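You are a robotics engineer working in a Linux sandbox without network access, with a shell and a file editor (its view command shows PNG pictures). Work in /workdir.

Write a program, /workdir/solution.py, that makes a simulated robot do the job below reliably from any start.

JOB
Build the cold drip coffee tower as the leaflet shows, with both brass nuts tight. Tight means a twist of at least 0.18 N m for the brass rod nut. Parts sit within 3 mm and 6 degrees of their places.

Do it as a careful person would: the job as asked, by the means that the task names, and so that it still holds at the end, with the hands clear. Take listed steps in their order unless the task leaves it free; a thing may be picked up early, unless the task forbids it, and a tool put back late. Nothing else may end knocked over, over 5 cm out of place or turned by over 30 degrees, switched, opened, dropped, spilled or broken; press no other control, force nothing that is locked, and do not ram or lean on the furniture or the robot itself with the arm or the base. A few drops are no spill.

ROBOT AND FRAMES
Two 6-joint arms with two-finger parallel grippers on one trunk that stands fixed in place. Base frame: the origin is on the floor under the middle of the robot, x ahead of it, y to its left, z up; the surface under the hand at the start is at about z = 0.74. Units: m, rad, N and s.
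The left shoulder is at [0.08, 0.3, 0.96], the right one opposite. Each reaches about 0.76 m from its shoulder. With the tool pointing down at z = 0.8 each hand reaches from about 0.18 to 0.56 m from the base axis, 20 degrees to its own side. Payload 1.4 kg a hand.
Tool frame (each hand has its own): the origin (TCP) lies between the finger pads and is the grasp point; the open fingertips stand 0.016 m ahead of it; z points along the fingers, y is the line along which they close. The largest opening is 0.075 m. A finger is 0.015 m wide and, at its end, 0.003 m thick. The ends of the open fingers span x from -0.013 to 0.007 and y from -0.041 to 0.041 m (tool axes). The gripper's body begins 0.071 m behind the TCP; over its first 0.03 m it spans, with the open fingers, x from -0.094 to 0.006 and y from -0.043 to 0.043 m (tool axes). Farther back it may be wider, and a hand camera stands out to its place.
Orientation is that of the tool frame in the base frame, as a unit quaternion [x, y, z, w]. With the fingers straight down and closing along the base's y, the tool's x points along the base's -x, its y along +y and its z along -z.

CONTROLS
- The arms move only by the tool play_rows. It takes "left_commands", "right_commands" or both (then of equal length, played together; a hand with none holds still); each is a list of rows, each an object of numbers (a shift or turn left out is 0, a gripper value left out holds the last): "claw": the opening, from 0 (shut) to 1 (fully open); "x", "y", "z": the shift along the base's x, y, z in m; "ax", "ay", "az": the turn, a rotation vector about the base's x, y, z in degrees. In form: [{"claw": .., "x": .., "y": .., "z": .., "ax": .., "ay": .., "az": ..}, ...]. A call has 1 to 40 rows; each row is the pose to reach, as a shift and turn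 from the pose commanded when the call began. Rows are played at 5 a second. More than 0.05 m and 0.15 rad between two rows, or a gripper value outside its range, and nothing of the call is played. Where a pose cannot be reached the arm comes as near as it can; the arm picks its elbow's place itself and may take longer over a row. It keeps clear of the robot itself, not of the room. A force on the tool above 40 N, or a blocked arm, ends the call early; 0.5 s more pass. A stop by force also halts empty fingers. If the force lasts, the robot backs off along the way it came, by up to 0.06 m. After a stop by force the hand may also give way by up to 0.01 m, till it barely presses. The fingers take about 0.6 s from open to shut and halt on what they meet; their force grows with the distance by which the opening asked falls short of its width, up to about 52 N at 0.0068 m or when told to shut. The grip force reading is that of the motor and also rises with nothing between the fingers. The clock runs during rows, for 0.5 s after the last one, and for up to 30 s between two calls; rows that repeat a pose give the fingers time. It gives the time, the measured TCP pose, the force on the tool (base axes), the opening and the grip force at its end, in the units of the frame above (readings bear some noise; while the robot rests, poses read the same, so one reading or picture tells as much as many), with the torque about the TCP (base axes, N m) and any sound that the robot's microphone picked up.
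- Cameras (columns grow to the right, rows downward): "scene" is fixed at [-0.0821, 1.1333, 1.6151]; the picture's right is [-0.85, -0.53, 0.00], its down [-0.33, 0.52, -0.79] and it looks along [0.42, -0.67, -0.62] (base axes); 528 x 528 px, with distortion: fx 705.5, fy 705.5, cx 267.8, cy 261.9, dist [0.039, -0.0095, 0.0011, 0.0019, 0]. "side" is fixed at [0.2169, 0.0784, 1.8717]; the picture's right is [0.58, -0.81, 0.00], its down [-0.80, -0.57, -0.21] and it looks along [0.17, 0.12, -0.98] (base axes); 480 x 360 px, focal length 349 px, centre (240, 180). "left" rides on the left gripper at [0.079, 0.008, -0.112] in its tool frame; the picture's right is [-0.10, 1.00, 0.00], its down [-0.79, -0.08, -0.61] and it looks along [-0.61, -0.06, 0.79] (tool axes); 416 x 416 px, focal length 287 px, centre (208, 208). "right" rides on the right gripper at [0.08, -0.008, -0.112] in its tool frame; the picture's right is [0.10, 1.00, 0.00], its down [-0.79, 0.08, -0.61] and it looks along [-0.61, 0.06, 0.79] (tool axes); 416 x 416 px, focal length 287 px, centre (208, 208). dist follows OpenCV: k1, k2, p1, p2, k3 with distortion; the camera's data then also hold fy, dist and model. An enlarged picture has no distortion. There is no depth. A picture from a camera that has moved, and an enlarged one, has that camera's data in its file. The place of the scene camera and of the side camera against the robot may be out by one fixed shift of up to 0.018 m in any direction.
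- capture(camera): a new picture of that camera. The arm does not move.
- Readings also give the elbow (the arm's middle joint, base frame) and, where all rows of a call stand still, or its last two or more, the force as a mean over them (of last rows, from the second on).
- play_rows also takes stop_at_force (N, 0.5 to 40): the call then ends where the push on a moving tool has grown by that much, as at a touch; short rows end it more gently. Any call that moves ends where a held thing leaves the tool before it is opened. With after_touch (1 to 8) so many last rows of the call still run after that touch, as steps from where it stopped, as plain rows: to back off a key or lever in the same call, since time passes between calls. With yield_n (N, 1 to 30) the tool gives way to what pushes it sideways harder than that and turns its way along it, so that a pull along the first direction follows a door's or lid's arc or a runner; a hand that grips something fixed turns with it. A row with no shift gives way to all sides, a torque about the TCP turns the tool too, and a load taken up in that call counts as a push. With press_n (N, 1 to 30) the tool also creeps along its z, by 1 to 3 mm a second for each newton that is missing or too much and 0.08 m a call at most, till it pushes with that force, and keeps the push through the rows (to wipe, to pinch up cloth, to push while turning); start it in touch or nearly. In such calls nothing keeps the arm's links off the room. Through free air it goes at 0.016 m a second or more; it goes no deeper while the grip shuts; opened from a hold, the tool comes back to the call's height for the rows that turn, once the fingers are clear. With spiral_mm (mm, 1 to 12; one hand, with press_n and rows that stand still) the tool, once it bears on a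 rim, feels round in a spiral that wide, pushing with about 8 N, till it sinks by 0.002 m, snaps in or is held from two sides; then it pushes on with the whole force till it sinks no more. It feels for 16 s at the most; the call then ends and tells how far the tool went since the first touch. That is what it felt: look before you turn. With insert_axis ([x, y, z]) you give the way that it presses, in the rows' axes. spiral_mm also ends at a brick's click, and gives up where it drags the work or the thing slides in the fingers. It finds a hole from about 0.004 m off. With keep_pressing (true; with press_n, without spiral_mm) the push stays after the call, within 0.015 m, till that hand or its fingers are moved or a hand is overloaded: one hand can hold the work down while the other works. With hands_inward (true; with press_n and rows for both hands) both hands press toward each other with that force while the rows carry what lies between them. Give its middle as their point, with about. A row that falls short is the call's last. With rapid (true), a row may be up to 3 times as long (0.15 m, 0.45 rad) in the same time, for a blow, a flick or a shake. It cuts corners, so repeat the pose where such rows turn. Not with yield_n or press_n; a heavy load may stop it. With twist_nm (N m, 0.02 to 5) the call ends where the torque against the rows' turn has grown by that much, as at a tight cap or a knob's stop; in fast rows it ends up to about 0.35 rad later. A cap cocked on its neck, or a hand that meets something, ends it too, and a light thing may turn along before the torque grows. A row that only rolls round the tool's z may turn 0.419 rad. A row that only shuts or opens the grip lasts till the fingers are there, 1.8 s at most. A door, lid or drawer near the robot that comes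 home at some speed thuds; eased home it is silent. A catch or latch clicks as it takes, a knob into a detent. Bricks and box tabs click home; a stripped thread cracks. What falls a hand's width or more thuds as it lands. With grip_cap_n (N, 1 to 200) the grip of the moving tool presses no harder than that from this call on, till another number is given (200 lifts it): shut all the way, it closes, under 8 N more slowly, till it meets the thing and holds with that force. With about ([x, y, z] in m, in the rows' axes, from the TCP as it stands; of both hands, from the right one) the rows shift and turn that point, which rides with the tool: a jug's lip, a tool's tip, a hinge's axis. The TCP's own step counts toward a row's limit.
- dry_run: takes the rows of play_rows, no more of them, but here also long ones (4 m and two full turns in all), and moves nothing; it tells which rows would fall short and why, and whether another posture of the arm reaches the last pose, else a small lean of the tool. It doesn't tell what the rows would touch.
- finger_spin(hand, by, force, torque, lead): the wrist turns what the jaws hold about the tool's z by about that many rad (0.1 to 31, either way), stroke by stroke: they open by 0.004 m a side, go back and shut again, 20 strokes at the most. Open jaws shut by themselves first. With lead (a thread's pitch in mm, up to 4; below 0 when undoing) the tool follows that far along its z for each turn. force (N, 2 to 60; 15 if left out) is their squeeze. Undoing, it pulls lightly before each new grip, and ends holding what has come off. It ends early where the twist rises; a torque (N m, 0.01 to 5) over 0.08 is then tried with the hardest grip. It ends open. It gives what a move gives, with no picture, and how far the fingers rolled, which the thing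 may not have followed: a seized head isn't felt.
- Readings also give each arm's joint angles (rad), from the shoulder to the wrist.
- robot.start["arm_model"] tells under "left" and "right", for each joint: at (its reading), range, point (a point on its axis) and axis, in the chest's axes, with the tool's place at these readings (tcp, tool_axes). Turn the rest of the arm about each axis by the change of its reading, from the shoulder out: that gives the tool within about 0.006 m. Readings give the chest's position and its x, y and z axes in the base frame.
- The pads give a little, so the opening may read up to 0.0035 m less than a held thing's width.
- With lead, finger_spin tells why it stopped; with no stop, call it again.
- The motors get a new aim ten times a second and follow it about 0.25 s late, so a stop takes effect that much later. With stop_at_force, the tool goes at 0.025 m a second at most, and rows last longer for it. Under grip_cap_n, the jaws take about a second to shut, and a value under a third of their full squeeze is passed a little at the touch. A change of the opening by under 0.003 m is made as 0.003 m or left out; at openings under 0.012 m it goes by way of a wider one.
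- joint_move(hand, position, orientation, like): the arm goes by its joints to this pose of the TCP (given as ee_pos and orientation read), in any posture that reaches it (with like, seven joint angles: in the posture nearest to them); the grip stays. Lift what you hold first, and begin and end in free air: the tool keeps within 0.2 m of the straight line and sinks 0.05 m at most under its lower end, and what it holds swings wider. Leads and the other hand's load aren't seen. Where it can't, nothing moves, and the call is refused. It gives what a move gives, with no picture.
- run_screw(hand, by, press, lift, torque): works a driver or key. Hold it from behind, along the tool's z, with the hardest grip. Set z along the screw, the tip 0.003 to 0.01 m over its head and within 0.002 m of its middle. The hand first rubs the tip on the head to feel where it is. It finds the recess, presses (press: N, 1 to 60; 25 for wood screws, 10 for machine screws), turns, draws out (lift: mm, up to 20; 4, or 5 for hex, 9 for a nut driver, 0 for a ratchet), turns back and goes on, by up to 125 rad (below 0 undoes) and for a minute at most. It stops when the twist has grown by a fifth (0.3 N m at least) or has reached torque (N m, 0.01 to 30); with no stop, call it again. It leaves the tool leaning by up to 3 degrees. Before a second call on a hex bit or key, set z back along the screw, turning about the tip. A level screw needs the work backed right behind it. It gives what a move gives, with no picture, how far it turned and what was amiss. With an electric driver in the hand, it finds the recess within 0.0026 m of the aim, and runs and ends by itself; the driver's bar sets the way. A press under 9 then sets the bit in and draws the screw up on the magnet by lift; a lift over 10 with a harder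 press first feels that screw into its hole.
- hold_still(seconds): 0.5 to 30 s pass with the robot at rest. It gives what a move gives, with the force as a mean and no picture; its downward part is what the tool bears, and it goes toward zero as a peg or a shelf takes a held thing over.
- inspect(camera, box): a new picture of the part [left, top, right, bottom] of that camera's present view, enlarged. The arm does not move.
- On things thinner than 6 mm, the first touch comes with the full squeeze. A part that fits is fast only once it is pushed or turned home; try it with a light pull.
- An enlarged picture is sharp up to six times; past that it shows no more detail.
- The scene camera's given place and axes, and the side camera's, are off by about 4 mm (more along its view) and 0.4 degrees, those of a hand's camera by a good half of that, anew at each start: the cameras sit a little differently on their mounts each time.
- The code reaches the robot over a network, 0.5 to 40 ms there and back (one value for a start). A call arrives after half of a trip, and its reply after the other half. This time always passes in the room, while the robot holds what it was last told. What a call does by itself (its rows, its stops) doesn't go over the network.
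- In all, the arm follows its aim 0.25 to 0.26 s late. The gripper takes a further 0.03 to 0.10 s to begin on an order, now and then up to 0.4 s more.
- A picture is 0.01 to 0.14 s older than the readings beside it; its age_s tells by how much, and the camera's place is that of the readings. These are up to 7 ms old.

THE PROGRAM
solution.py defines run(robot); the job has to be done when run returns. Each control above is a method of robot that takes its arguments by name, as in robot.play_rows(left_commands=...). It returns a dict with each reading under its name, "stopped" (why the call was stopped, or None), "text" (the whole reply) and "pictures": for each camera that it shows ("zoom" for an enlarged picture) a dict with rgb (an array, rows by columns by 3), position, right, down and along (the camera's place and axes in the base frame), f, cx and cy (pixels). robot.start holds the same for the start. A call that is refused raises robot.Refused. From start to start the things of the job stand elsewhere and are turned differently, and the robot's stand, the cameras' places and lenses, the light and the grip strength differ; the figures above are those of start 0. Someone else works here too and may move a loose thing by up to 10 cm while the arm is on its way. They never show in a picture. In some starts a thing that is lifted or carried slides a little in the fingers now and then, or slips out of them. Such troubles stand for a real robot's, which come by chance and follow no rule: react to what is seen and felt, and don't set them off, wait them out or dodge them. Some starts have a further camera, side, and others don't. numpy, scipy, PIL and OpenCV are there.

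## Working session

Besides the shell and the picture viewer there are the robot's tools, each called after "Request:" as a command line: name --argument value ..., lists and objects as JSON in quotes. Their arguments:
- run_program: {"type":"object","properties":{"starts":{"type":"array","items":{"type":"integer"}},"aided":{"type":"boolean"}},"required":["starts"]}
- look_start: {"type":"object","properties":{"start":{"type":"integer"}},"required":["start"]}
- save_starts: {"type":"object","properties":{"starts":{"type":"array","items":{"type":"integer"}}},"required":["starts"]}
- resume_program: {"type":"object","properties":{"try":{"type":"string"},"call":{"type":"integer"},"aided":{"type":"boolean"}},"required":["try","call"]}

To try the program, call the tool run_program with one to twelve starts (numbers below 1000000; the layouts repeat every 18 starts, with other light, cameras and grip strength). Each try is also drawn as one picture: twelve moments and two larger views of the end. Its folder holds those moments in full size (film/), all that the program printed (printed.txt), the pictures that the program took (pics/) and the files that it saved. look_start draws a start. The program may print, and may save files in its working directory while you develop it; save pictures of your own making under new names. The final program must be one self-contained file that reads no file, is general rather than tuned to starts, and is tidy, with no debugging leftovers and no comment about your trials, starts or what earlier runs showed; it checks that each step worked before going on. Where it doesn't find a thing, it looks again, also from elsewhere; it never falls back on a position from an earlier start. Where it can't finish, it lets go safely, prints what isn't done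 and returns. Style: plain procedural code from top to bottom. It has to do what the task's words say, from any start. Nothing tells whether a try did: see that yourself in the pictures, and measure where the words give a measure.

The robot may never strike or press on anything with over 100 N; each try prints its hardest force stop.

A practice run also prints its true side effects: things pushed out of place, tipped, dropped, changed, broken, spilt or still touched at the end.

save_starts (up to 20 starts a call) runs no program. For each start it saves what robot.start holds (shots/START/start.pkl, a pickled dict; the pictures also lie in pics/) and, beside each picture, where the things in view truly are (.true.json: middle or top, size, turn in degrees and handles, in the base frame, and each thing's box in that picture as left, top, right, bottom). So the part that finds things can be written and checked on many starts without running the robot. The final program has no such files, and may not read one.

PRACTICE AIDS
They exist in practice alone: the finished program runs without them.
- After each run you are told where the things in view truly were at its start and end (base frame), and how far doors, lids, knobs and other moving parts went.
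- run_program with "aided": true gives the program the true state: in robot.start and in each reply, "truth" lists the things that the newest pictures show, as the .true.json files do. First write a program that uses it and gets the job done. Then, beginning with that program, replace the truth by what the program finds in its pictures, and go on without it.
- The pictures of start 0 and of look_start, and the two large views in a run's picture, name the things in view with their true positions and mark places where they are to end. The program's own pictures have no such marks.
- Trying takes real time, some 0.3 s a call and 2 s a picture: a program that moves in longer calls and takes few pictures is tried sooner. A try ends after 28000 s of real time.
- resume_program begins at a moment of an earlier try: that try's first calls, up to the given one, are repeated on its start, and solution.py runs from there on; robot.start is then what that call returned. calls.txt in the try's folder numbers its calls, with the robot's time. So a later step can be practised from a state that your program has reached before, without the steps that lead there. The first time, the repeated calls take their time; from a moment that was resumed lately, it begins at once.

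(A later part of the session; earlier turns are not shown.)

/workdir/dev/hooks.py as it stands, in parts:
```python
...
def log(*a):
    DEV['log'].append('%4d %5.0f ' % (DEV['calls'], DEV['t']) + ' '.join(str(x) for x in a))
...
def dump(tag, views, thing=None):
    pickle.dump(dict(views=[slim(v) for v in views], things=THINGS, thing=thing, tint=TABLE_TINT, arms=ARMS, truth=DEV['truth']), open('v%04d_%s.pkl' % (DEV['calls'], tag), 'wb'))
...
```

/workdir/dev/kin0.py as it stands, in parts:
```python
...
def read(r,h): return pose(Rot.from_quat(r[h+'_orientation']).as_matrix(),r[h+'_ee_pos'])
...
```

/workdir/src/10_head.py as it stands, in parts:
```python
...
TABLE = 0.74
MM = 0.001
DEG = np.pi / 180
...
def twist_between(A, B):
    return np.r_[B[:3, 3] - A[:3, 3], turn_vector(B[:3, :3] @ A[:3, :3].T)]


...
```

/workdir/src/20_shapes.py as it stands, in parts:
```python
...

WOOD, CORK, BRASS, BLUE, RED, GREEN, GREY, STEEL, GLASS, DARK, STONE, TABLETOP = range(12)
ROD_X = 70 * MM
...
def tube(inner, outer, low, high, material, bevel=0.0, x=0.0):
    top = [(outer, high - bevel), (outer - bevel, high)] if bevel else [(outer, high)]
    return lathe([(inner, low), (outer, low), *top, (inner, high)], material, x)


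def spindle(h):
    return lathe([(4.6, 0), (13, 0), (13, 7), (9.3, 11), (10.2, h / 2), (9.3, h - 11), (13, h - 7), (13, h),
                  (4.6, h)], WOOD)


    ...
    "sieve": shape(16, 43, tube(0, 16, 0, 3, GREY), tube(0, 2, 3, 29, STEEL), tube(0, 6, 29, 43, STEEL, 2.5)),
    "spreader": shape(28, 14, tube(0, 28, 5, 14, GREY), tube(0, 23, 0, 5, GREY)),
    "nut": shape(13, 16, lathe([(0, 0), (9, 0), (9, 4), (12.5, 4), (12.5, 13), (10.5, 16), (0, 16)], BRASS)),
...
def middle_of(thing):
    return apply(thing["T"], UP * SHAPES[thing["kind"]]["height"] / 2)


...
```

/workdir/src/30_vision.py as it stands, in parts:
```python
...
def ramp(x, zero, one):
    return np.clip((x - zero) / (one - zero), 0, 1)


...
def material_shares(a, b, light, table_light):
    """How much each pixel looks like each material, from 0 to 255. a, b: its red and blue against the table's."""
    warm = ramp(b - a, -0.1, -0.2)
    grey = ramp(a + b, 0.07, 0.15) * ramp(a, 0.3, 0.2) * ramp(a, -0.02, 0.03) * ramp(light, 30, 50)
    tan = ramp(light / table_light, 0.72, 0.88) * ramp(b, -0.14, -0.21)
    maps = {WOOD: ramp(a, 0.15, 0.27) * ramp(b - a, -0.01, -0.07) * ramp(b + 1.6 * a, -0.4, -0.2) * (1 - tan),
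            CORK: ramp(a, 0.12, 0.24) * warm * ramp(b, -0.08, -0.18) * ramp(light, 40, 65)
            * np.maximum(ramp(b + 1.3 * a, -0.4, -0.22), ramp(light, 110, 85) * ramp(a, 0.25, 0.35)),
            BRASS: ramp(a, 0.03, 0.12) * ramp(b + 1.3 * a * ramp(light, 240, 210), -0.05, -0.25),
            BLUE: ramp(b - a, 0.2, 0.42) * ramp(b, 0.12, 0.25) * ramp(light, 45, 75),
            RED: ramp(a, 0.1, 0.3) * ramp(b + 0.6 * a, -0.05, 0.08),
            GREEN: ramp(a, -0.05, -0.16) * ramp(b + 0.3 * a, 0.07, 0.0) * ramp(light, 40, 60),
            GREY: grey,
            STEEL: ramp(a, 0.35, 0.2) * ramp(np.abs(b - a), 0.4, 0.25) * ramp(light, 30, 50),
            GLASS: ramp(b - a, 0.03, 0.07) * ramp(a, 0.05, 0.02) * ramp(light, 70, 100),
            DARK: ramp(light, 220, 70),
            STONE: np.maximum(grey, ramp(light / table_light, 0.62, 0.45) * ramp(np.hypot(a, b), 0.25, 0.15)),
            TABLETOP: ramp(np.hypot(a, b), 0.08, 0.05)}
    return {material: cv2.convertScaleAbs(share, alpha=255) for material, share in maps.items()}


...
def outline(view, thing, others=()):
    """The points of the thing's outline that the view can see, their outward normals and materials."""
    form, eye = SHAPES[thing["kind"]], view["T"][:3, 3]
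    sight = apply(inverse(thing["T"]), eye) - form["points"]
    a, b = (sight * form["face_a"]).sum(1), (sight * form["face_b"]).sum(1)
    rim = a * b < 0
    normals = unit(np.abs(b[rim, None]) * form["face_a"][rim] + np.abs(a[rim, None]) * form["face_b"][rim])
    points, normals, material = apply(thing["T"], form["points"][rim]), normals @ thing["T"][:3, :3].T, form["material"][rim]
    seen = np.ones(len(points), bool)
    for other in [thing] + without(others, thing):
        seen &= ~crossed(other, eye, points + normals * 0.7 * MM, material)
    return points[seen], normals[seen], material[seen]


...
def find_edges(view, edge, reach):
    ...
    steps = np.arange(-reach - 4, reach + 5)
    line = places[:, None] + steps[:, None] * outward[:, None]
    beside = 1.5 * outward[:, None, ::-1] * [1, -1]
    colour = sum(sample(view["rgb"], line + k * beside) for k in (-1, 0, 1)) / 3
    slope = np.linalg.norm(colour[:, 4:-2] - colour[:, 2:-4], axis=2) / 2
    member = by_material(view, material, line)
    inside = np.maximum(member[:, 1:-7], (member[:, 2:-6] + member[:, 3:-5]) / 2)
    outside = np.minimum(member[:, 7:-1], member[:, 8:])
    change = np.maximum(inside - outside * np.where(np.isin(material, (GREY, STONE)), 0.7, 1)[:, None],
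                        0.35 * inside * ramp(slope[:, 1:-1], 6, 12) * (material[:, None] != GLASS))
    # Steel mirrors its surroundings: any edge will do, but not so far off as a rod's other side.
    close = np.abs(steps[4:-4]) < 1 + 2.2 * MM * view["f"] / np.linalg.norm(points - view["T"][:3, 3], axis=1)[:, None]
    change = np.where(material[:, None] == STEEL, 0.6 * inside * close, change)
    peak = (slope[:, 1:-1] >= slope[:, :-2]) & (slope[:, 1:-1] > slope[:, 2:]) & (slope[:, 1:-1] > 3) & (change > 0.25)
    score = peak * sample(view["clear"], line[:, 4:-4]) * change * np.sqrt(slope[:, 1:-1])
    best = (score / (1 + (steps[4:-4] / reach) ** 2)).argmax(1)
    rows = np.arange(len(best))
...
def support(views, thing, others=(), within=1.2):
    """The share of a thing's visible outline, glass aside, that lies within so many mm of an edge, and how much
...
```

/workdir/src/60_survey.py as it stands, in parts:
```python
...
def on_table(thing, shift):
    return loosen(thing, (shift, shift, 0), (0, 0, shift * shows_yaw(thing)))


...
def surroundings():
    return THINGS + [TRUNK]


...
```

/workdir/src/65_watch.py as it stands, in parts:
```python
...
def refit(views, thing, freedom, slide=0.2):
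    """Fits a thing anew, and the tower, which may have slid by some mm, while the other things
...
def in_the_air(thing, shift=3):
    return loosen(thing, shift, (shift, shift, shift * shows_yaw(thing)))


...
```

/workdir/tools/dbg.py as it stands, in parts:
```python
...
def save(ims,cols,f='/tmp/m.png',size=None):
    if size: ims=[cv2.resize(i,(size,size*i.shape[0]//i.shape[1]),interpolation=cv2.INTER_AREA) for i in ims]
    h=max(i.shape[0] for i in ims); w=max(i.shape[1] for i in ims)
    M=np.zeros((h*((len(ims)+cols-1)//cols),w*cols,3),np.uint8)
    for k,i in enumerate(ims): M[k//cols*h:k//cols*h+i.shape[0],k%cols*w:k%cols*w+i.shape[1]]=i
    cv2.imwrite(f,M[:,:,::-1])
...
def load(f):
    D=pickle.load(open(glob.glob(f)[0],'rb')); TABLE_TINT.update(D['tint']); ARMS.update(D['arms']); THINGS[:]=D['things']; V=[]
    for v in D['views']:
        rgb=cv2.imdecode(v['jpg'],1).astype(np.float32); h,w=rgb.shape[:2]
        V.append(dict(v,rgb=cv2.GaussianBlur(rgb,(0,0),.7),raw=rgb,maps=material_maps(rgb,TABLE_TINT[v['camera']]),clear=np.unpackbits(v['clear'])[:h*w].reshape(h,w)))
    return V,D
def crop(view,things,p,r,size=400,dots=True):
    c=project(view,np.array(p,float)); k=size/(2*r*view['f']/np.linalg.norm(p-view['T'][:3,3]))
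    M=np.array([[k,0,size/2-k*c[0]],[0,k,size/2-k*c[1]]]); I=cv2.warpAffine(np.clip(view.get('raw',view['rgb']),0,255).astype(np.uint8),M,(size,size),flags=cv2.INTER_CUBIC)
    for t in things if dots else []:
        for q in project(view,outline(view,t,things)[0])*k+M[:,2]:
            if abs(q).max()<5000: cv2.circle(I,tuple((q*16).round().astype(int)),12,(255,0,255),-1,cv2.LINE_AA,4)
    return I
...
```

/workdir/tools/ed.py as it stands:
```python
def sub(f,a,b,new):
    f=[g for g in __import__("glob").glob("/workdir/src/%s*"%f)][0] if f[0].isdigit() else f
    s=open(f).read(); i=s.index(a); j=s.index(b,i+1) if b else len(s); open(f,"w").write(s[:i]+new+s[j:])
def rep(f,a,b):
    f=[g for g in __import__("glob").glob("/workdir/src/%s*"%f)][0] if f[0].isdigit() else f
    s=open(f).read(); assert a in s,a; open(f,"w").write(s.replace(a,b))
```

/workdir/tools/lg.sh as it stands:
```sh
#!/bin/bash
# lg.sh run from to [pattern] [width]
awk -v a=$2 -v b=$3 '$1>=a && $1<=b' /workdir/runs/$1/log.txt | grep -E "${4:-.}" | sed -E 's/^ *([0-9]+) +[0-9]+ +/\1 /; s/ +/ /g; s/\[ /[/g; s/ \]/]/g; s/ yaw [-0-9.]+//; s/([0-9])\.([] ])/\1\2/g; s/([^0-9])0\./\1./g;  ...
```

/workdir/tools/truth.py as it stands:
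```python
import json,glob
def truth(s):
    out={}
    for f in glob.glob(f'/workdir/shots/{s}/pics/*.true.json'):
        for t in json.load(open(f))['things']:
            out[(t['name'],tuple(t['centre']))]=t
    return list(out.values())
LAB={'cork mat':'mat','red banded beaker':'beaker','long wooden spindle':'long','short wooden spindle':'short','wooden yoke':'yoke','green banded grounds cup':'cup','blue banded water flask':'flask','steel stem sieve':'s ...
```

```bash
cd /workdir && tools/lg.sh 022_start2 470 500 . 170; grep -n "def least_support" -A8 src/60*; grep -h "refit spreader" runs/022_start*/log.txt | awk '{print}' | sed -E 's/.*refit spreader ([0-9]) \[ *([-0-9.]+) +([-0-9.]+) +([-0-9.]+) *\].*moved \[[^]]*\]/\1 \4/; s/\[[^]]*\]//g' | paste - - - | head -30; ls runs/022_start2/*spreader* | head -8
```

```text
470 refit sieve 2 [.2 3.5 106.4] lean [.5 -1.2] moved [-2.4 .3 .9 -.5 1.2 0] le .81/.7 [1.1 -2.4 -.1] ri .88/.5 [.9 -.1 -1.9] sc .87/.6 [-.1 -0 -.1]
471 bring_observer F
474 refit sieve 2 [-.2 3.6 106.2] lean [.5 -1.5] moved [-2.4 .2 .7 -.5 1.5 0] le .78/.7 [1.1 -2.4 -.3] ri .87/.5 [-.4 .8 -.6] sc .86/.6 [-.1 0 -.1]
474 TRUTH steel stem sieve [.502, .111, .867] [.846, .889] 0 18.0
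474 seated T
474 ==== STEP 7 ('spreader', 'cup', 0, 152, 158, 158) real 1481
474 plan spreader [722.2 -171.9 740] ('right', 'tilt 52', T) 3.2s
479 refit spreader 2 [-285 -215.3 0] lean [0 0] moved [0 -.1 0 0 0 0] ri .63/1.0 [.7 .7 -.1] sc .61/1.0 [-.1 -0 0] si .84/.5 [-0 .1 -0]
481 refit spreader 0 [-281 -223.3 0] lean [0 0] moved [8 4 0 0 0 0] ri .51/1.0 [-.7 -.3 .7]
482 pick F
486 found T [722 -171.8 747] [0 0 1] .75
486 find_again T
486 search_for T
486 plan spreader [722 -171.8 740] ('right', 'tilt 52', T) 3.5s
490 refit spreader 2 [-284.8 -215.6 0] lean [0 0] moved [.2 -0 0 0 0 0] ri .60/1.0 [.7 .6 -.2] sc .64/1.0 [-0 -0 -0] si .68/.4 [-0 0 -0]
492 refit spreader 0 [-280.8 -223.3 0] lean [0 0] moved [7.7 4 0 0 0 0] ri .44/1.0 [-.7 -.4 .7]
493 pick F
497 found T [722.1 -172 747] [0 0 1] .70
497 find_again T
497 search_for T
497 plan spreader [722.1 -172 740] ('right', 'tilt 52', T) 4.1s
89:def least_support(thing):
90-    return 0.42 if is_vessel(thing) else 0.57
91-
92-
93-def candidates(views, kind, centre, reach, obstacles, lean=0):
94-    """Up to five poses, apart from each other and from the obstacles, where a thing of this kind may stand."""
95-    places, poses = [place for view in views for place in likely_places(view, kind, centre, reach, lean)], []
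96-    for score, T in sorted(places, key=lambda place: -place[0])[:60]:
97-        if score > 0.1 and len(poses) < 5 and all(np.linalg.norm((T - other)[:3, 3]) > 0.02 for other in poses) \
2 0. ri 0.98/1.0  sc 0.80/1.0  si 1.00/0.6 	1 0. ri 0.93/1.0 	2 176.3 le 0.91/0.4  ri 0.84/0.4  sc 0.71/0.6  si 0.57/0.1 
2 168.6 le 0.97/0.3  ri 0.94/0.4  sc 0.79/0.5  si 0.90/0.1 	2 164.2 le 0.87/0.3  ri 0.85/0.4  sc 0.80/0.5  si 1.00/0.1 	2 176.8 le 0.83/0.4  sc 0.86/0.6  si 0.00/0.0 
2 163.7 le 0.87/0.3  sc 0.86/0.6  si 0.50/0.1 	2 164.2 le 0.81/0.3  sc 0.78/0.6  si 1.00/0.1 	2 173.4 le 0.83/0.4  sc 0.87/0.6  si 0.75/0.1 
2 168.5 le 0.81/0.3  sc 0.85/0.6  si 0.00/0.0 	2 163.7 le 0.89/0.3  sc 0.82/0.6  si 0.80/0.1 	2 163.8 le 0.90/0.3  sc 0.80/0.5  si 0.00/0.0 
2 152. le 0.94/0.4  ri 0.98/0.4  sc 0.92/0.9  si 1.00/0.2 	2 0. ri 0.63/1.0  sc 0.61/1.0  si 0.84/0.5 	0 0. ri 0.51/1.0 
2 0. ri 0.60/1.0  sc 0.64/1.0  si 0.68/0.4 	0 0. ri 0.44/1.0 	1 0. ri 0.70/1.0  sc 0.61/1.0  si 0.00/0.0 
0 0. ri 0.50/1.0 	1 0. ri 0.60/1.0  sc 0.51/0.9  si 0.89/0.4 	0 0. ri 0.46/1.0 
2 0. ri 0.67/1.0  sc 0.62/1.0  si 0.00/0.0 	0 0. ri 0.53/1.0 	2 0. ri 0.66/1.0  sc 0.57/1.0  si 0.67/0.5 
0 0. ri 0.48/1.0 	1 0. ri 0.70/1.0  sc 0.59/1.0  si 0.00/0.0 	0 0. ri 0.41/1.0 
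2 0. ri 0.62/1.0  sc 0.58/0.9  si 0.68/0.4 	0 0. ri 0.46/1.0 	1 0. ri 0.68/1.0  sc 0.58/1.0  si 0.00/0.0 
1 0. ri 0.60/1.0 	0 0. ri 0.50/1.0  sc 0.24/1.0  si 0.24/0.4 	1 0. ri 0.69/1.0  sc 0.59/1.0  si 0.00/0.0 
0 0. ri 0.52/1.0 	1 0. ri 0.60/1.0  sc 0.54/0.9  si 0.96/0.3 	0 0. ri 0.55/1.0 
1 0. ri 0.72/1.0  sc 0.58/1.0  si 0.00/0.0 	1 0. ri 0.63/1.0 	0 0. ri 0.68/1.0  sc 0.26/0.9  si 0.34/0.4 
2 0. ri 0.83/1.0  sc 0.80/0.9 	1 0. ri 0.71/1.0 	2 175.2 ri 0.97/0.8  sc 0.95/0.7 
2 168.5 ri 0.97/0.8  sc 0.88/0.7 	2 176. le 0.96/0.8  sc 0.82/0.7 	2 162.4 le 0.96/0.7  sc 0.93/0.7 
2 152.4 le 0.93/1.0  ri 0.94/0.2  sc 0.97/0.9 	1 14. ri 0.57/1.0  si 0.77/0.2 	0 14. ri 0.43/1.0 
0 0. ri 0.57/1.0  si 0.49/0.5 	2 0. ri 0.65/1.0  si 0.94/0.7 	1 0. ri 0.76/1.0 
2 35.4 ri 0.92/0.8  si 0.97/0.4 	2 21.4 ri 0.89/0.8  si 0.75/0.4 	2 32.3 ri 0.99/0.8  si 0.91/0.1 
1 17.3 ri 0.94/0.8  si 0.00/0.0 	1 32.9 ri 0.90/0.8  si 0.22/0.1 	1 16.8 ri 0.94/0.8  si 0.00/0.0 
1 32.5 ri 0.91/0.8  si 0.25/0.1 	1 19.9 ri 0.93/0.8  si 0.11/0.1 	1 31.3 ri 0.91/0.8  si 0.00/0.1 
1 19.2 ri 0.94/0.8  si 0.00/0.1 	1 31.4 ri 0.93/0.8  si 0.10/0.1 	1 18. ri 0.93/0.8  si 0.00/0.1 
1 31.7 ri 0.91/0.8  si 0.09/0.1 	1 19.2 ri 0.95/0.8  si 0.00/0.1 	1 31.8 ri 0.91/0.8  si 0.09/0.1 
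1 18.6 ri 0.92/0.8  si 0.08/0.2 	1 32.9 ri 0.92/0.8  si 0.08/0.2 	1 18.2 ri 0.89/0.8  si 0.00/0.1 
1 30.9 ri 0.92/0.8  si 0.10/0.1 	1 18.8 ri 0.91/0.8  si 0.00/0.2 	1 32.3 ri 0.88/0.8  si 0.09/0.1 
1 17.6 ri 0.92/0.8  si 0.00/0.1 	1 32.4 ri 0.93/0.8  si 0.00/0.1 	1 17.2 ri 0.96/0.8  si 0.00/0.2 
1 29.8 ri 0.95/0.8  si 0.00/0.1 	1 18.1 ri 0.96/0.8  si 0.00/0.1 	1 30.2 ri 0.95/0.8  si 0.00/0.1 
1 19. ri 0.95/0.8  si 0.00/0.1 	1 31.2 ri 0.95/0.8  si 0.00/0.1 	1 17.7 ri 0.96/0.8  si 0.00/0.1 
1 30.5 ri 0.97/0.9  si 0.00/0.2 	1 21.4 ri 0.99/0.8  si 0.00/0.2 	1 33. ri 0.97/0.8  si 0.00/0.2 
1 21.6 ri 0.95/0.8  si 0.00/0.2 	1 32.7 ri 0.91/0.8  si 0.00/0.2 	1 17.1 ri 0.92/0.8  si 0.00/0.2 
1 33.1 ri 0.86/0.8  si 0.00/0.2 	1 21.6 ri 0.94/0.8  si 0.00/0.2 	1 31.1 ri 0.97/0.8  si 0.00/0.2 
runs/022_start2/o0479_spreader.jpg
runs/022_start2/o0481_spreader.jpg
runs/022_start2/o0490_spreader.jpg
runs/022_start2/o0492_spreader.jpg
runs/022_start2/o0501_spreader.jpg
runs/022_start2/o0503_spreader.jpg
runs/022_start2/o0512_spreader.jpg
runs/022_start2/o0514_spreader.jpg
```

```bash
cd /workdir && cat > /tmp/a.py <<'E'
exec(open('tools/dbg.py').read())
ims=[];ms=[]
for f,i in (('022_start2/v0479',0),('022_start2/v0479',1),('022_start2/v0501',0),('022_start9/'+sorted(glob.glob('runs/022_start9/v*spreader*'))[0].split('/')[-1][:5],0)):
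    V,D=load('runs/'+f+'*'); t=D['thing']; v=V[i]
    ims.append(crop(v,[t],middle_of(t),.05,380)); ms.append(crop(dict(v,raw=np.dstack([v['maps'][GREY]]*3)),[t],middle_of(t),.05,380,False))
for f in ('o0481','o0492','o0503','o0514'):
    ms.append(cv2.resize(cv2.imread(glob.glob('runs/022_start2/'+f+'*')[0])[:,:520,::-1],(380,380)))
save(ims+ms,4)
E
python3 /tmp/a.py
```

```text
(no output)
```

View /tmp/m.png

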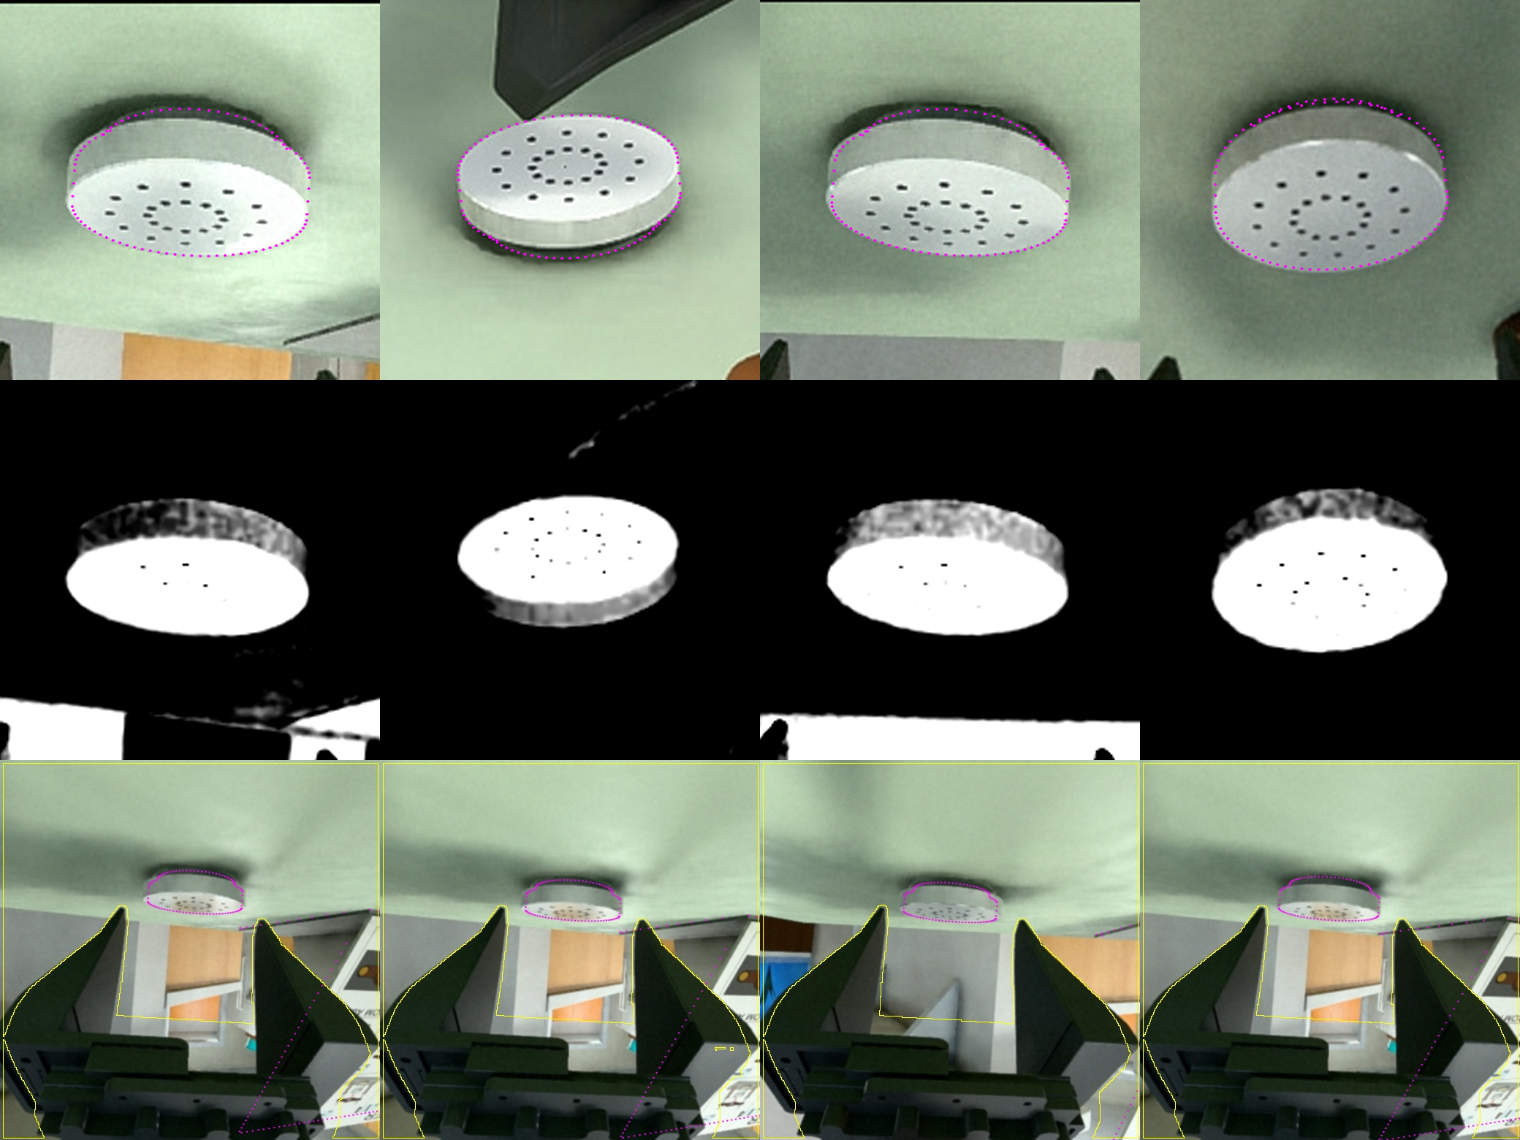

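```bash
cd /workdir && cat > /tmp/b.py <<'E'
import glob,re,collections,numpy as np
S=collections.defaultdict(list)
for f in glob.glob('runs/02[0-2]_*/log.txt'):
    for l in open(f):
        m=re.search(r'refit (\w+) (\d) \[\s*(\S+)\s+(\S+)\s+(\S+?)\s*\]',l)
        if not m: continue
        k=m[1]; table=abs(float(m[5]))<.01
        v=[(c,float(a),float(b)) for c,a,b in re.findall(r'(le|ri|sc|si) ([\d.]+)/([\d.]+)',l)]
        hs=[a for c,a,b in v if c in('le','ri') and b>.25]
        if hs: S[k,table].append((max(hs),int(m[2])))
for k in sorted(S):
    a=np.array(S[k]); print(k,len(a),np.percentile(a[:,0],[0,10,50]).round(2),'zero',(a[:,1]==0).sum())
E
python3 /tmp/b.py; sed -n 60,135p src/60_survey.py
```

```text
('beaker', False) 46 [0.73 0.77 0.93] zero 0
('beaker', True) 25 [0.16 0.79 0.85] zero 1
('cup', False) 37 [0.75 0.78 0.89] zero 0
('cup', True) 18 [0.86 0.87 0.89] zero 0
('flask', False) 26 [0.76 0.77 0.88] zero 0
('flask', True) 13 [0.8  0.82 0.88] zero 0
('lid', False) 33 [0.31 0.56 0.85] zero 0
('lid', True) 17 [0.59 0.67 0.87] zero 0
('long', False) 74 [0.9  0.95 1.  ] zero 0
('long', True) 40 [0.73 0.93 0.99] zero 0
('mat', False) 44 [0.78 0.92 0.98] zero 0
('mat', True) 44 [0.74 0.96 1.  ] zero 0
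('nut', False) 182 [0.44 0.82 0.98] zero 4
('nut', True) 35 [0.83 0.91 1.  ] zero 0
('short', False) 67 [0.9  0.97 1.  ] zero 0
('short', True) 28 [0.95 0.98 1.  ] zero 0
('sieve', False) 47 [0.71 0.75 0.85] zero 0
('sieve', True) 22 [0.74 0.79 0.85] zero 0
('spreader', False) 83 [0.4  0.83 0.93] zero 2
('spreader', True) 48 [0.41 0.49 0.68] zero 15
('valve', False) 103 [0.35 0.76 0.84] zero 3
('valve', True) 12 [0.82 0.87 0.98] zero 0
('yoke', False) 55 [0.87 0.95 0.99] zero 0
('yoke', True) 31 [0.93 0.94 0.98] zero 0

def take_mosaic(robot, camera):
    """A fixed camera's whole view, three times as sharp."""
    w, h = (FIXED_CAMERAS[camera]["size"] // 3).tolist()
    tiles = [robot.inspect(camera=camera, box=[w * i, h * j, w * (i + 1), h * (j + 1)])["pictures"]["zoom"]
             for j in range(3) for i in range(3)]
    view = make_view(join_tiles(tiles, robot.start["pictures"][camera], 3), camera)
    return hide_arms(dict(view, T=FIXED_CAMERAS[camera]["T"].copy()))


def likely_places(view, kind, centre, reach, lean):
    """Patch by patch of the table, where a view looks most like a thing of this kind, and how much."""
    form = SHAPES[kind]
    step = max(2.5 * MM, form["radius"] / 22)
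    shifts, patch = grid(17 * step, step), grid(15 * step + min(form["radius"], 0.03), step)
    shifts = shifts[np.abs(shifts).max(1) < 12.5 * step]
    found = []
    for spot in centre + grid(reach + 8 * step, 24 * step):
        pixels = project(view, spot + form["pieces"][0].mean(0) + patch)[None]
        clear = sample(view["clear"], pixels)
        own, table = ((sample(view["maps"][m], pixels) * clear > 100).sum() for m in (form["material"][0], TABLETOP))
        if own > 5 and table > 0.15 * len(patch):
            for yaw in range(0, 360, 10) if lean % 180 else SEARCH_YAWS.get(kind, [0]):
                thing = {"kind": kind, "T": resting(kind, *spot[:2], yaw * DEG, lean * DEG)}
                scores = contrast(view, outline(view, thing), shifts, step)
                found.append((scores.max(), shifted(thing["T"], shifts[scores.argmax()])))
    return found


def least_support(thing):
    return 0.42 if is_vessel(thing) else 0.57


def candidates(views, kind, centre, reach, obstacles, lean=0):
    """Up to five poses, apart from each other and from the obstacles, where a thing of this kind may stand."""
    places, poses = [place for view in views for place in likely_places(view, kind, centre, reach, lean)], []
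    for score, T in sorted(places, key=lambda place: -place[0])[:60]:
        if score > 0.1 and len(poses) < 5 and all(np.linalg.norm((T - other)[:3, 3]) > 0.02 for other in poses) \
                and room_around(apply(T, SHAPES[kind]["points"]), 0.0, obstacles) > -4 * MM:
            poses.append(T)
    return poses


def hunt(views, kind, centre=TABLE_MIDDLE, reach=TABLE_REACH, leans=(0,)):
    """Seeks a thing that rests on the table, in what the known things leave of the views."""
    views = [dict(view, clear=view["clear"].copy()) for view in views]
    for view in views:
        for thing in surroundings():
            for piece in SHAPES[thing["kind"]]["pieces"]:
                cover(view, apply(thing["T"], piece[::3]), 0.8 * MM)
    best, best_share = None, 0.0
    slides = np.arange(-4, 5) * 0.04 if kind == "leaflet" else [0.0]
    starts = [T for lean in leans for T in candidates(views, kind, centre, reach, THINGS, lean)]
    for T in [T @ upright(0, y, 0) for T in starts for y in slides]:
        thing = {"kind": kind, "T": T, "seat": np.eye(4)} if kind == "base" else {"kind": kind, "T": T}
        size = max(1.0, SHAPES[kind]["radius"] / 0.07)
        fit(views, [thing], [on_table(thing, 10 * size)], np.array([4, 3, 2, 1.5]) * size)
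        share, visible = support(views, thing, within=1.2 * size)
        if share * min(1, visible / 0.7) > max(best_share, least_support(thing)):
            best, best_share = thing, share * min(1, visible / 0.7)
    return best


def shows_yaw(thing):
    return thing["kind"] in SEARCH_YAWS or np.sin(lean_of(thing["T"])) > 0.5


def on_table(thing, shift):
    return loosen(thing, (shift, shift, 0), (0, 0, shift * shows_yaw(thing)))


def missing_kinds():
    kinds = list(SEARCH_ORDER)
    for thing in THINGS:
        kinds.remove(thing["kind"])
    return kinds
```

```bash
cd /workdir && cat tools/ed.py; cat > /tmp/ev.py <<'E'
exec(open('tools/dbg.py').read())
kind=sys.argv[1]; R=[]
for f in sorted(glob.glob('runs/02[02]_*/v*_%s.pkl'%kind)):
    if '022_start5' in f and len(R)%4: R.append(None); continue
    V,D=load(f); t=D['thing']; T0=t['T'].copy(); table=abs(T0[2,3]-TABLE)<1e-4
    s=refit(V,t,on_table(t,5) if table else in_the_air(t))
    R.append((f[5:-13],table,s,support(V,t,surroundings())[0],t['T']))
R=[r for r in R if r]
pickle.dump(R,open('/tmp/ev_%s.pkl'%sys.argv[2],'wb'))
for tb in (1,0): a=np.array([r[3] for r in R if r[1]==tb]); print(tb,len(a),np.percentile(a,[0,10,25,50,75]),[sum(r[2]==k for r in R if r[1]==tb) for k in (0,1,2)])
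if len(sys.argv)>3:
    O=pickle.load(open('/tmp/ev_%s.pkl'%sys.argv[3],'rb'))
    for a,b in zip(O,R):
        d=twist_between(a[4],b[4])/[MM,MM,MM,DEG,DEG,DEG]
        if np.abs(d).max()>1.2 or b[3]<.65: print(a[0],a[1],'%.2f %.2f'%(a[3],b[3]),d.round(1))
E
python3 /tmp/ev.py spreader old
python3 - <<'E'
exec(open('/workdir/tools/ed.py').read())
rep('20','STONE, TABLETOP = range(12)','STONE, TABLETOP, WHITE = range(13)')
rep('20','tube(0, 28, 5, 14, GREY), tube(0, 23, 0, 5, GREY))','tube(0, 28, 5, 14, WHITE), in_shade(tube(0, 23, 0, 5, DARK)))')
rep('20','def spindle(h):','''def in_shade(piece):
    """A piece that takes up room but shows no outline."""
    return piece[0] * np.repeat([1, 0, 0], 3), *piece[1:]


def spindle(h):''')
rep('30','            GREY: grey,\n','            GREY: grey,\n            WHITE: ramp(a + b, 0.03, 0.1) * ramp(a, 0.3, 0.2) * ramp(a, -0.03, 0.01) * ramp(light / table_light, 0.25, 0.4),\n')
rep('30','np.isin(material, (GREY, STONE))','np.isin(material, (GREY, WHITE, STONE))')
E
python3 /tmp/ev.py spreader new old
```

```text
def sub(f,a,b,new):
    f=[g for g in __import__("glob").glob("/workdir/src/%s*"%f)][0] if f[0].isdigit() else f
    s=open(f).read(); i=s.index(a); j=s.index(b,i+1) if b else len(s); open(f,"w").write(s[:i]+new+s[j:])
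def rep(f,a,b):
    f=[g for g in __import__("glob").glob("/workdir/src/%s*"%f)][0] if f[0].isdigit() else f
    s=open(f).read(); assert a in s,a; open(f,"w").write(s.replace(a,b))
1 24 [0.34 0.51 0.62 0.64 0.81] [3, 10, 11]
0 44 [0.79 0.81 0.83 0.86 0.92] [0, 11, 33]
1 24 [0.41 0.92 0.96 0.98 0.99] [1, 1, 22]
0 44 [0.62 0.78 0.82 0.86 0.94] [0, 11, 33]
020_start1/v0481 False 0.85 0.83 [ 0.1 -0.3 -0.6 -1.4 -1.  -0. ]
020_start1/v0509 False 0.98 0.94 [ 0.  -0.1 -0.6 -1.7 -0.2  0. ]
020_start11/v0469 False 0.83 0.94 [-0.5 -0.5 -0.3 -0.8  1.5  0. ]
020_start11/v0481 False 0.87 0.93 [-0.4 -0.5 -0.3 -0.6  1.2 -0. ]
020_start17/v0449 False 0.92 0.85 [-0.1  0.  -0.5  1.3  0.7 -0. ]
022_start13/v0422 False 0.88 0.82 [ 0.1 -0.  -0.1 -0.2 -1.8  0.1]
022_start13/v0440 False 0.86 0.81 [ 0.5  0.9 -1.4 -1.8 -2.1  0. ]
022_start13/v0450 False 0.81 0.80 [ 0.6  0.2 -1.  -1.3 -2.2  0. ]
022_start13/v0459 False 0.81 0.82 [ 0.3  0.3 -0.7 -1.3 -1.5  0. ]
022_start13/v0470 False 0.86 0.72 [ 0.5  1.5 -1.4 -1.3 -2.3 -0. ]
022_start13/v0477 False 0.87 0.74 [-0.1  2.4 -1.7  0.6 -0.3  0. ]
022_start13/v0483 False 0.82 0.79 [ 0.4  0.4 -0.8 -1.4 -1.7  0. ]
022_start13/v0488 False 0.81 0.82 [ 0.6 -0.1 -0.8 -1.7 -1.6 -0. ]
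022_start2/v0574 True 0.34 0.41 [-1.7  0.2  0.   0.   0.   0. ]
022_start2/v0613 True 0.47 0.96 [-6.4 -0.3  0.   0.   0.   0. ]
022_start3/v0394 False 0.93 0.85 [-0.3 -0.3 -0.7  1.5 -0.5  0. ]
022_start3/v0401 False 0.93 0.82 [-0.4 -0.3 -0.8  1.5 -0.5 -0. ]
022_start3/v0416 False 0.93 0.87 [-0.1 -0.3 -0.4 -1.  -2.   0. ]
022_start5/v0402 False 0.80 0.62 [ 0.9  2.5  0.9 -3.2  3.   0. ]
022_start5/v0515 False 0.83 0.81 [ 0.   0.4 -0.6  0.1 -1.8 -0. ]
022_start8/v0584 False 0.85 0.89 [-0.3 -0.3 -0.4 -0.1  1.3  0. ]
```

```bash
cd /workdir && cat > /tmp/a.py <<'E'
exec(open('tools/dbg.py').read())
ims=[]
for f in ('022_start13/v0440','022_start13/v0477','022_start3/v0401','022_start2/v0574'):
    V,D=load('runs/'+f+'*'); t=D['thing']; refit(V,t,in_the_air(t))
    for v in V[:2]:
        ims.append(crop(v,surroundings(),middle_of(t),.045,380)); ims.append(crop(dict(v,raw=np.dstack([v['maps'][WHITE]]*3)),[t],middle_of(t),.045,380,False))
save(ims,4)
E
python3 /tmp/a.py
```

```text
(no output)
```

View /tmp/m.png

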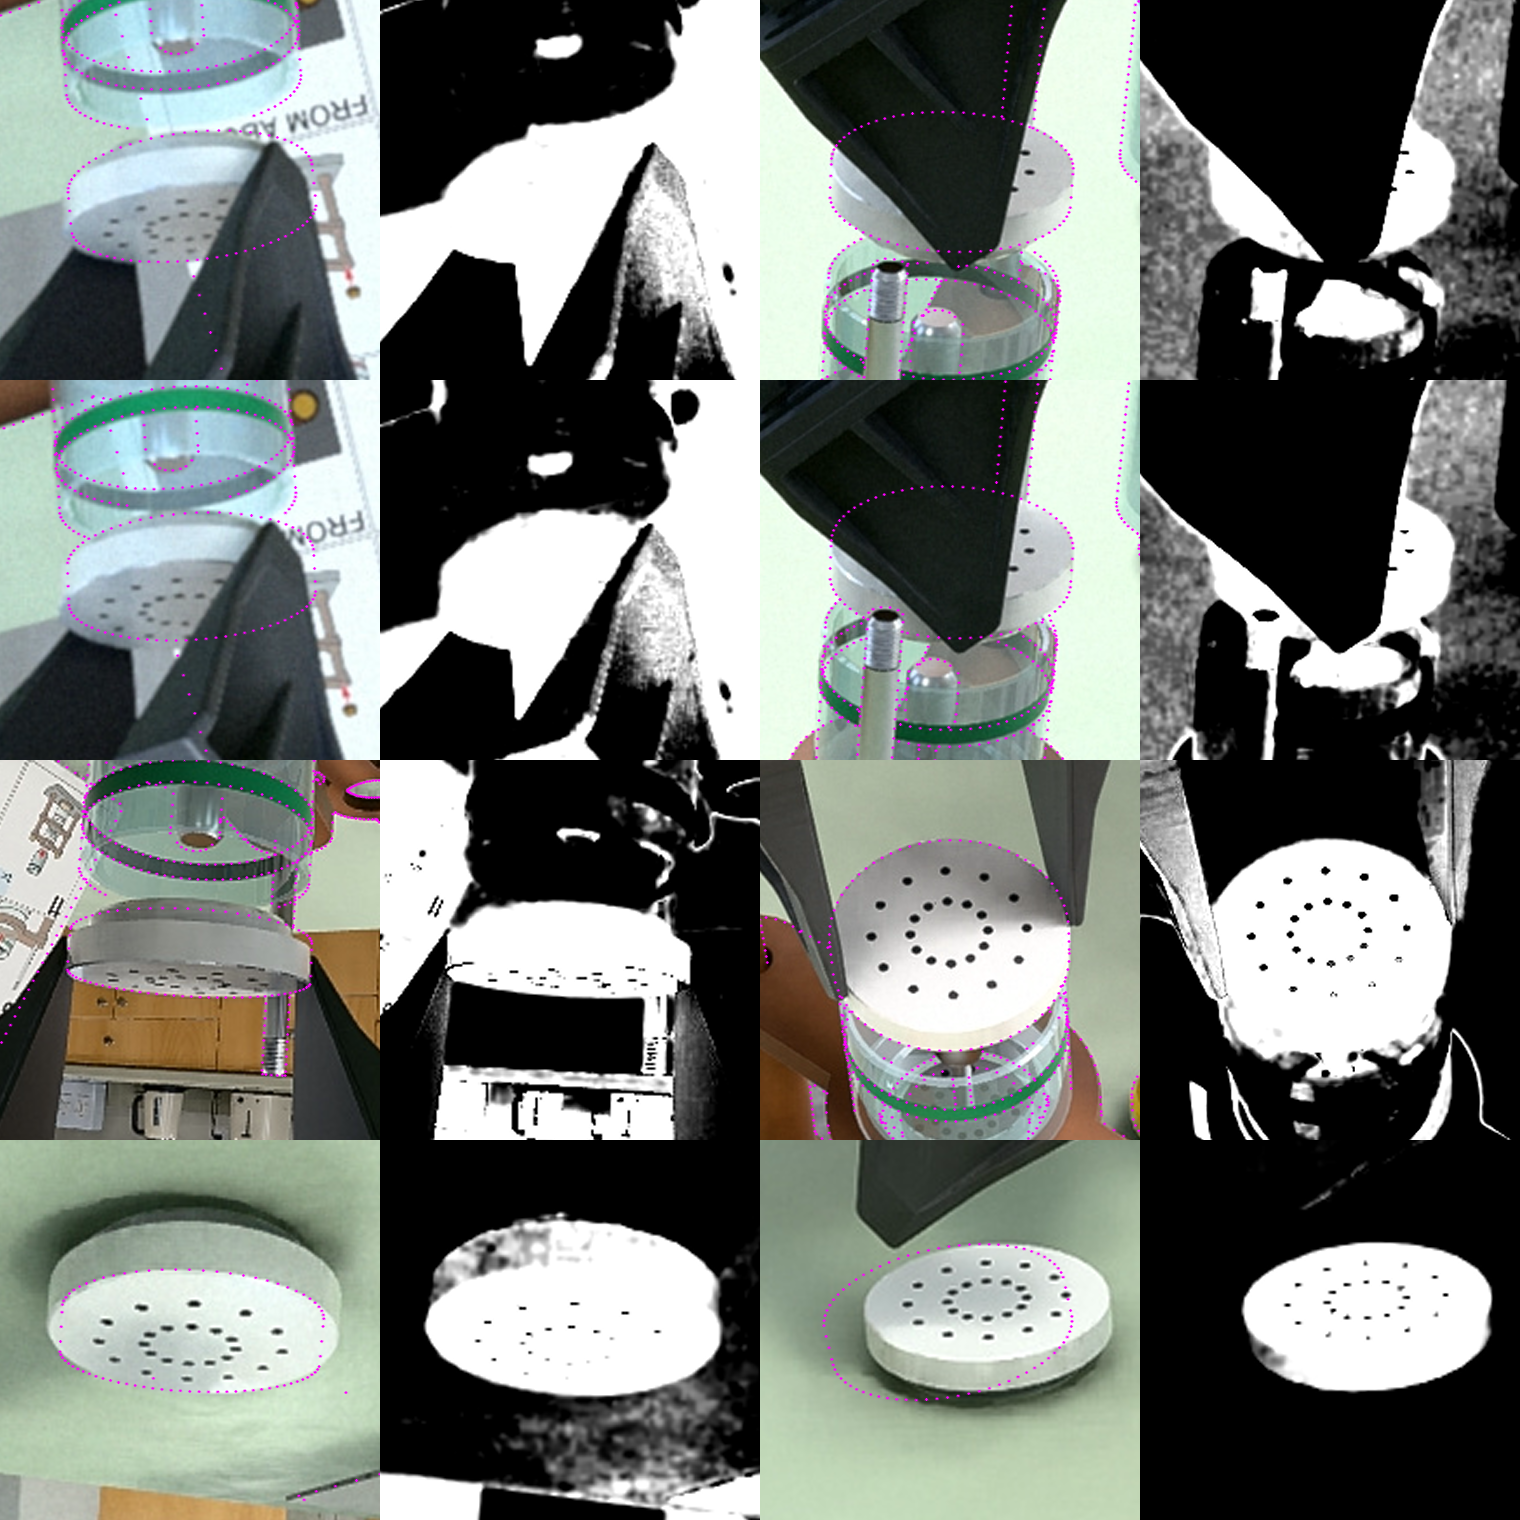

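```bash
cd /workdir && python3 - <<'E'
exec(open('/workdir/tools/ed.py').read())
rep('20','in_shade(tube(0, 23, 0, 5, DARK)))','tube(0, 23, 0, 5, GREY))')
sub('20','def in_shade(piece):','def spindle(h):','')
rep('30','''    seen = np.ones(len(points), bool)
    for other in [thing]''','''    # On the table, the spreader's foot is lost in its own shade.
    seen = (points[:, 2] > TABLE + 4.5 * MM) | (material != GREY) | (thing["kind"] != "spreader")
    for other in [thing]''')
E
python3 /tmp/ev.py spreader new old
```

```text
1 24 [0.41 0.92 0.96 0.98 0.99] [1, 1, 22]
0 44 [0.67 0.76 0.82 0.87 0.91] [0, 12, 32]
020_start1/v0509 False 0.98 0.91 [ 0.  -0.1 -0.5 -1.6 -0.2  0. ]
020_start11/v0469 False 0.83 0.90 [-0.5 -0.6 -0.3 -1.1  1.4  0. ]
020_start11/v0481 False 0.87 0.91 [-0.4 -0.6 -0.2 -1.   1.3 -0. ]
022_start13/v0470 False 0.86 0.70 [ 0.4  1.4 -1.3 -1.1 -2.1 -0. ]
022_start13/v0477 False 0.87 0.67 [-0.3  2.5 -1.5  0.8 -0.2  0. ]
022_start13/v0483 False 0.82 0.76 [ 0.3  0.3 -0.7 -1.2 -1.4  0. ]
022_start13/v0488 False 0.81 0.78 [ 0.4 -0.1 -0.5 -1.2 -1.1 -0. ]
022_start2/v0574 True 0.34 0.41 [-1.7  0.2  0.   0.   0.   0. ]
022_start2/v0613 True 0.47 0.96 [-6.4 -0.3  0.   0.   0.   0. ]
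022_start5/v0515 False 0.83 0.75 [ 0.9  0.7 -0.9  0.4 -1.8 -0. ]
022_start8/v0591 False 0.85 0.90 [-0.3 -0.1 -0.1 -0.2  1.3 -0. ]
```

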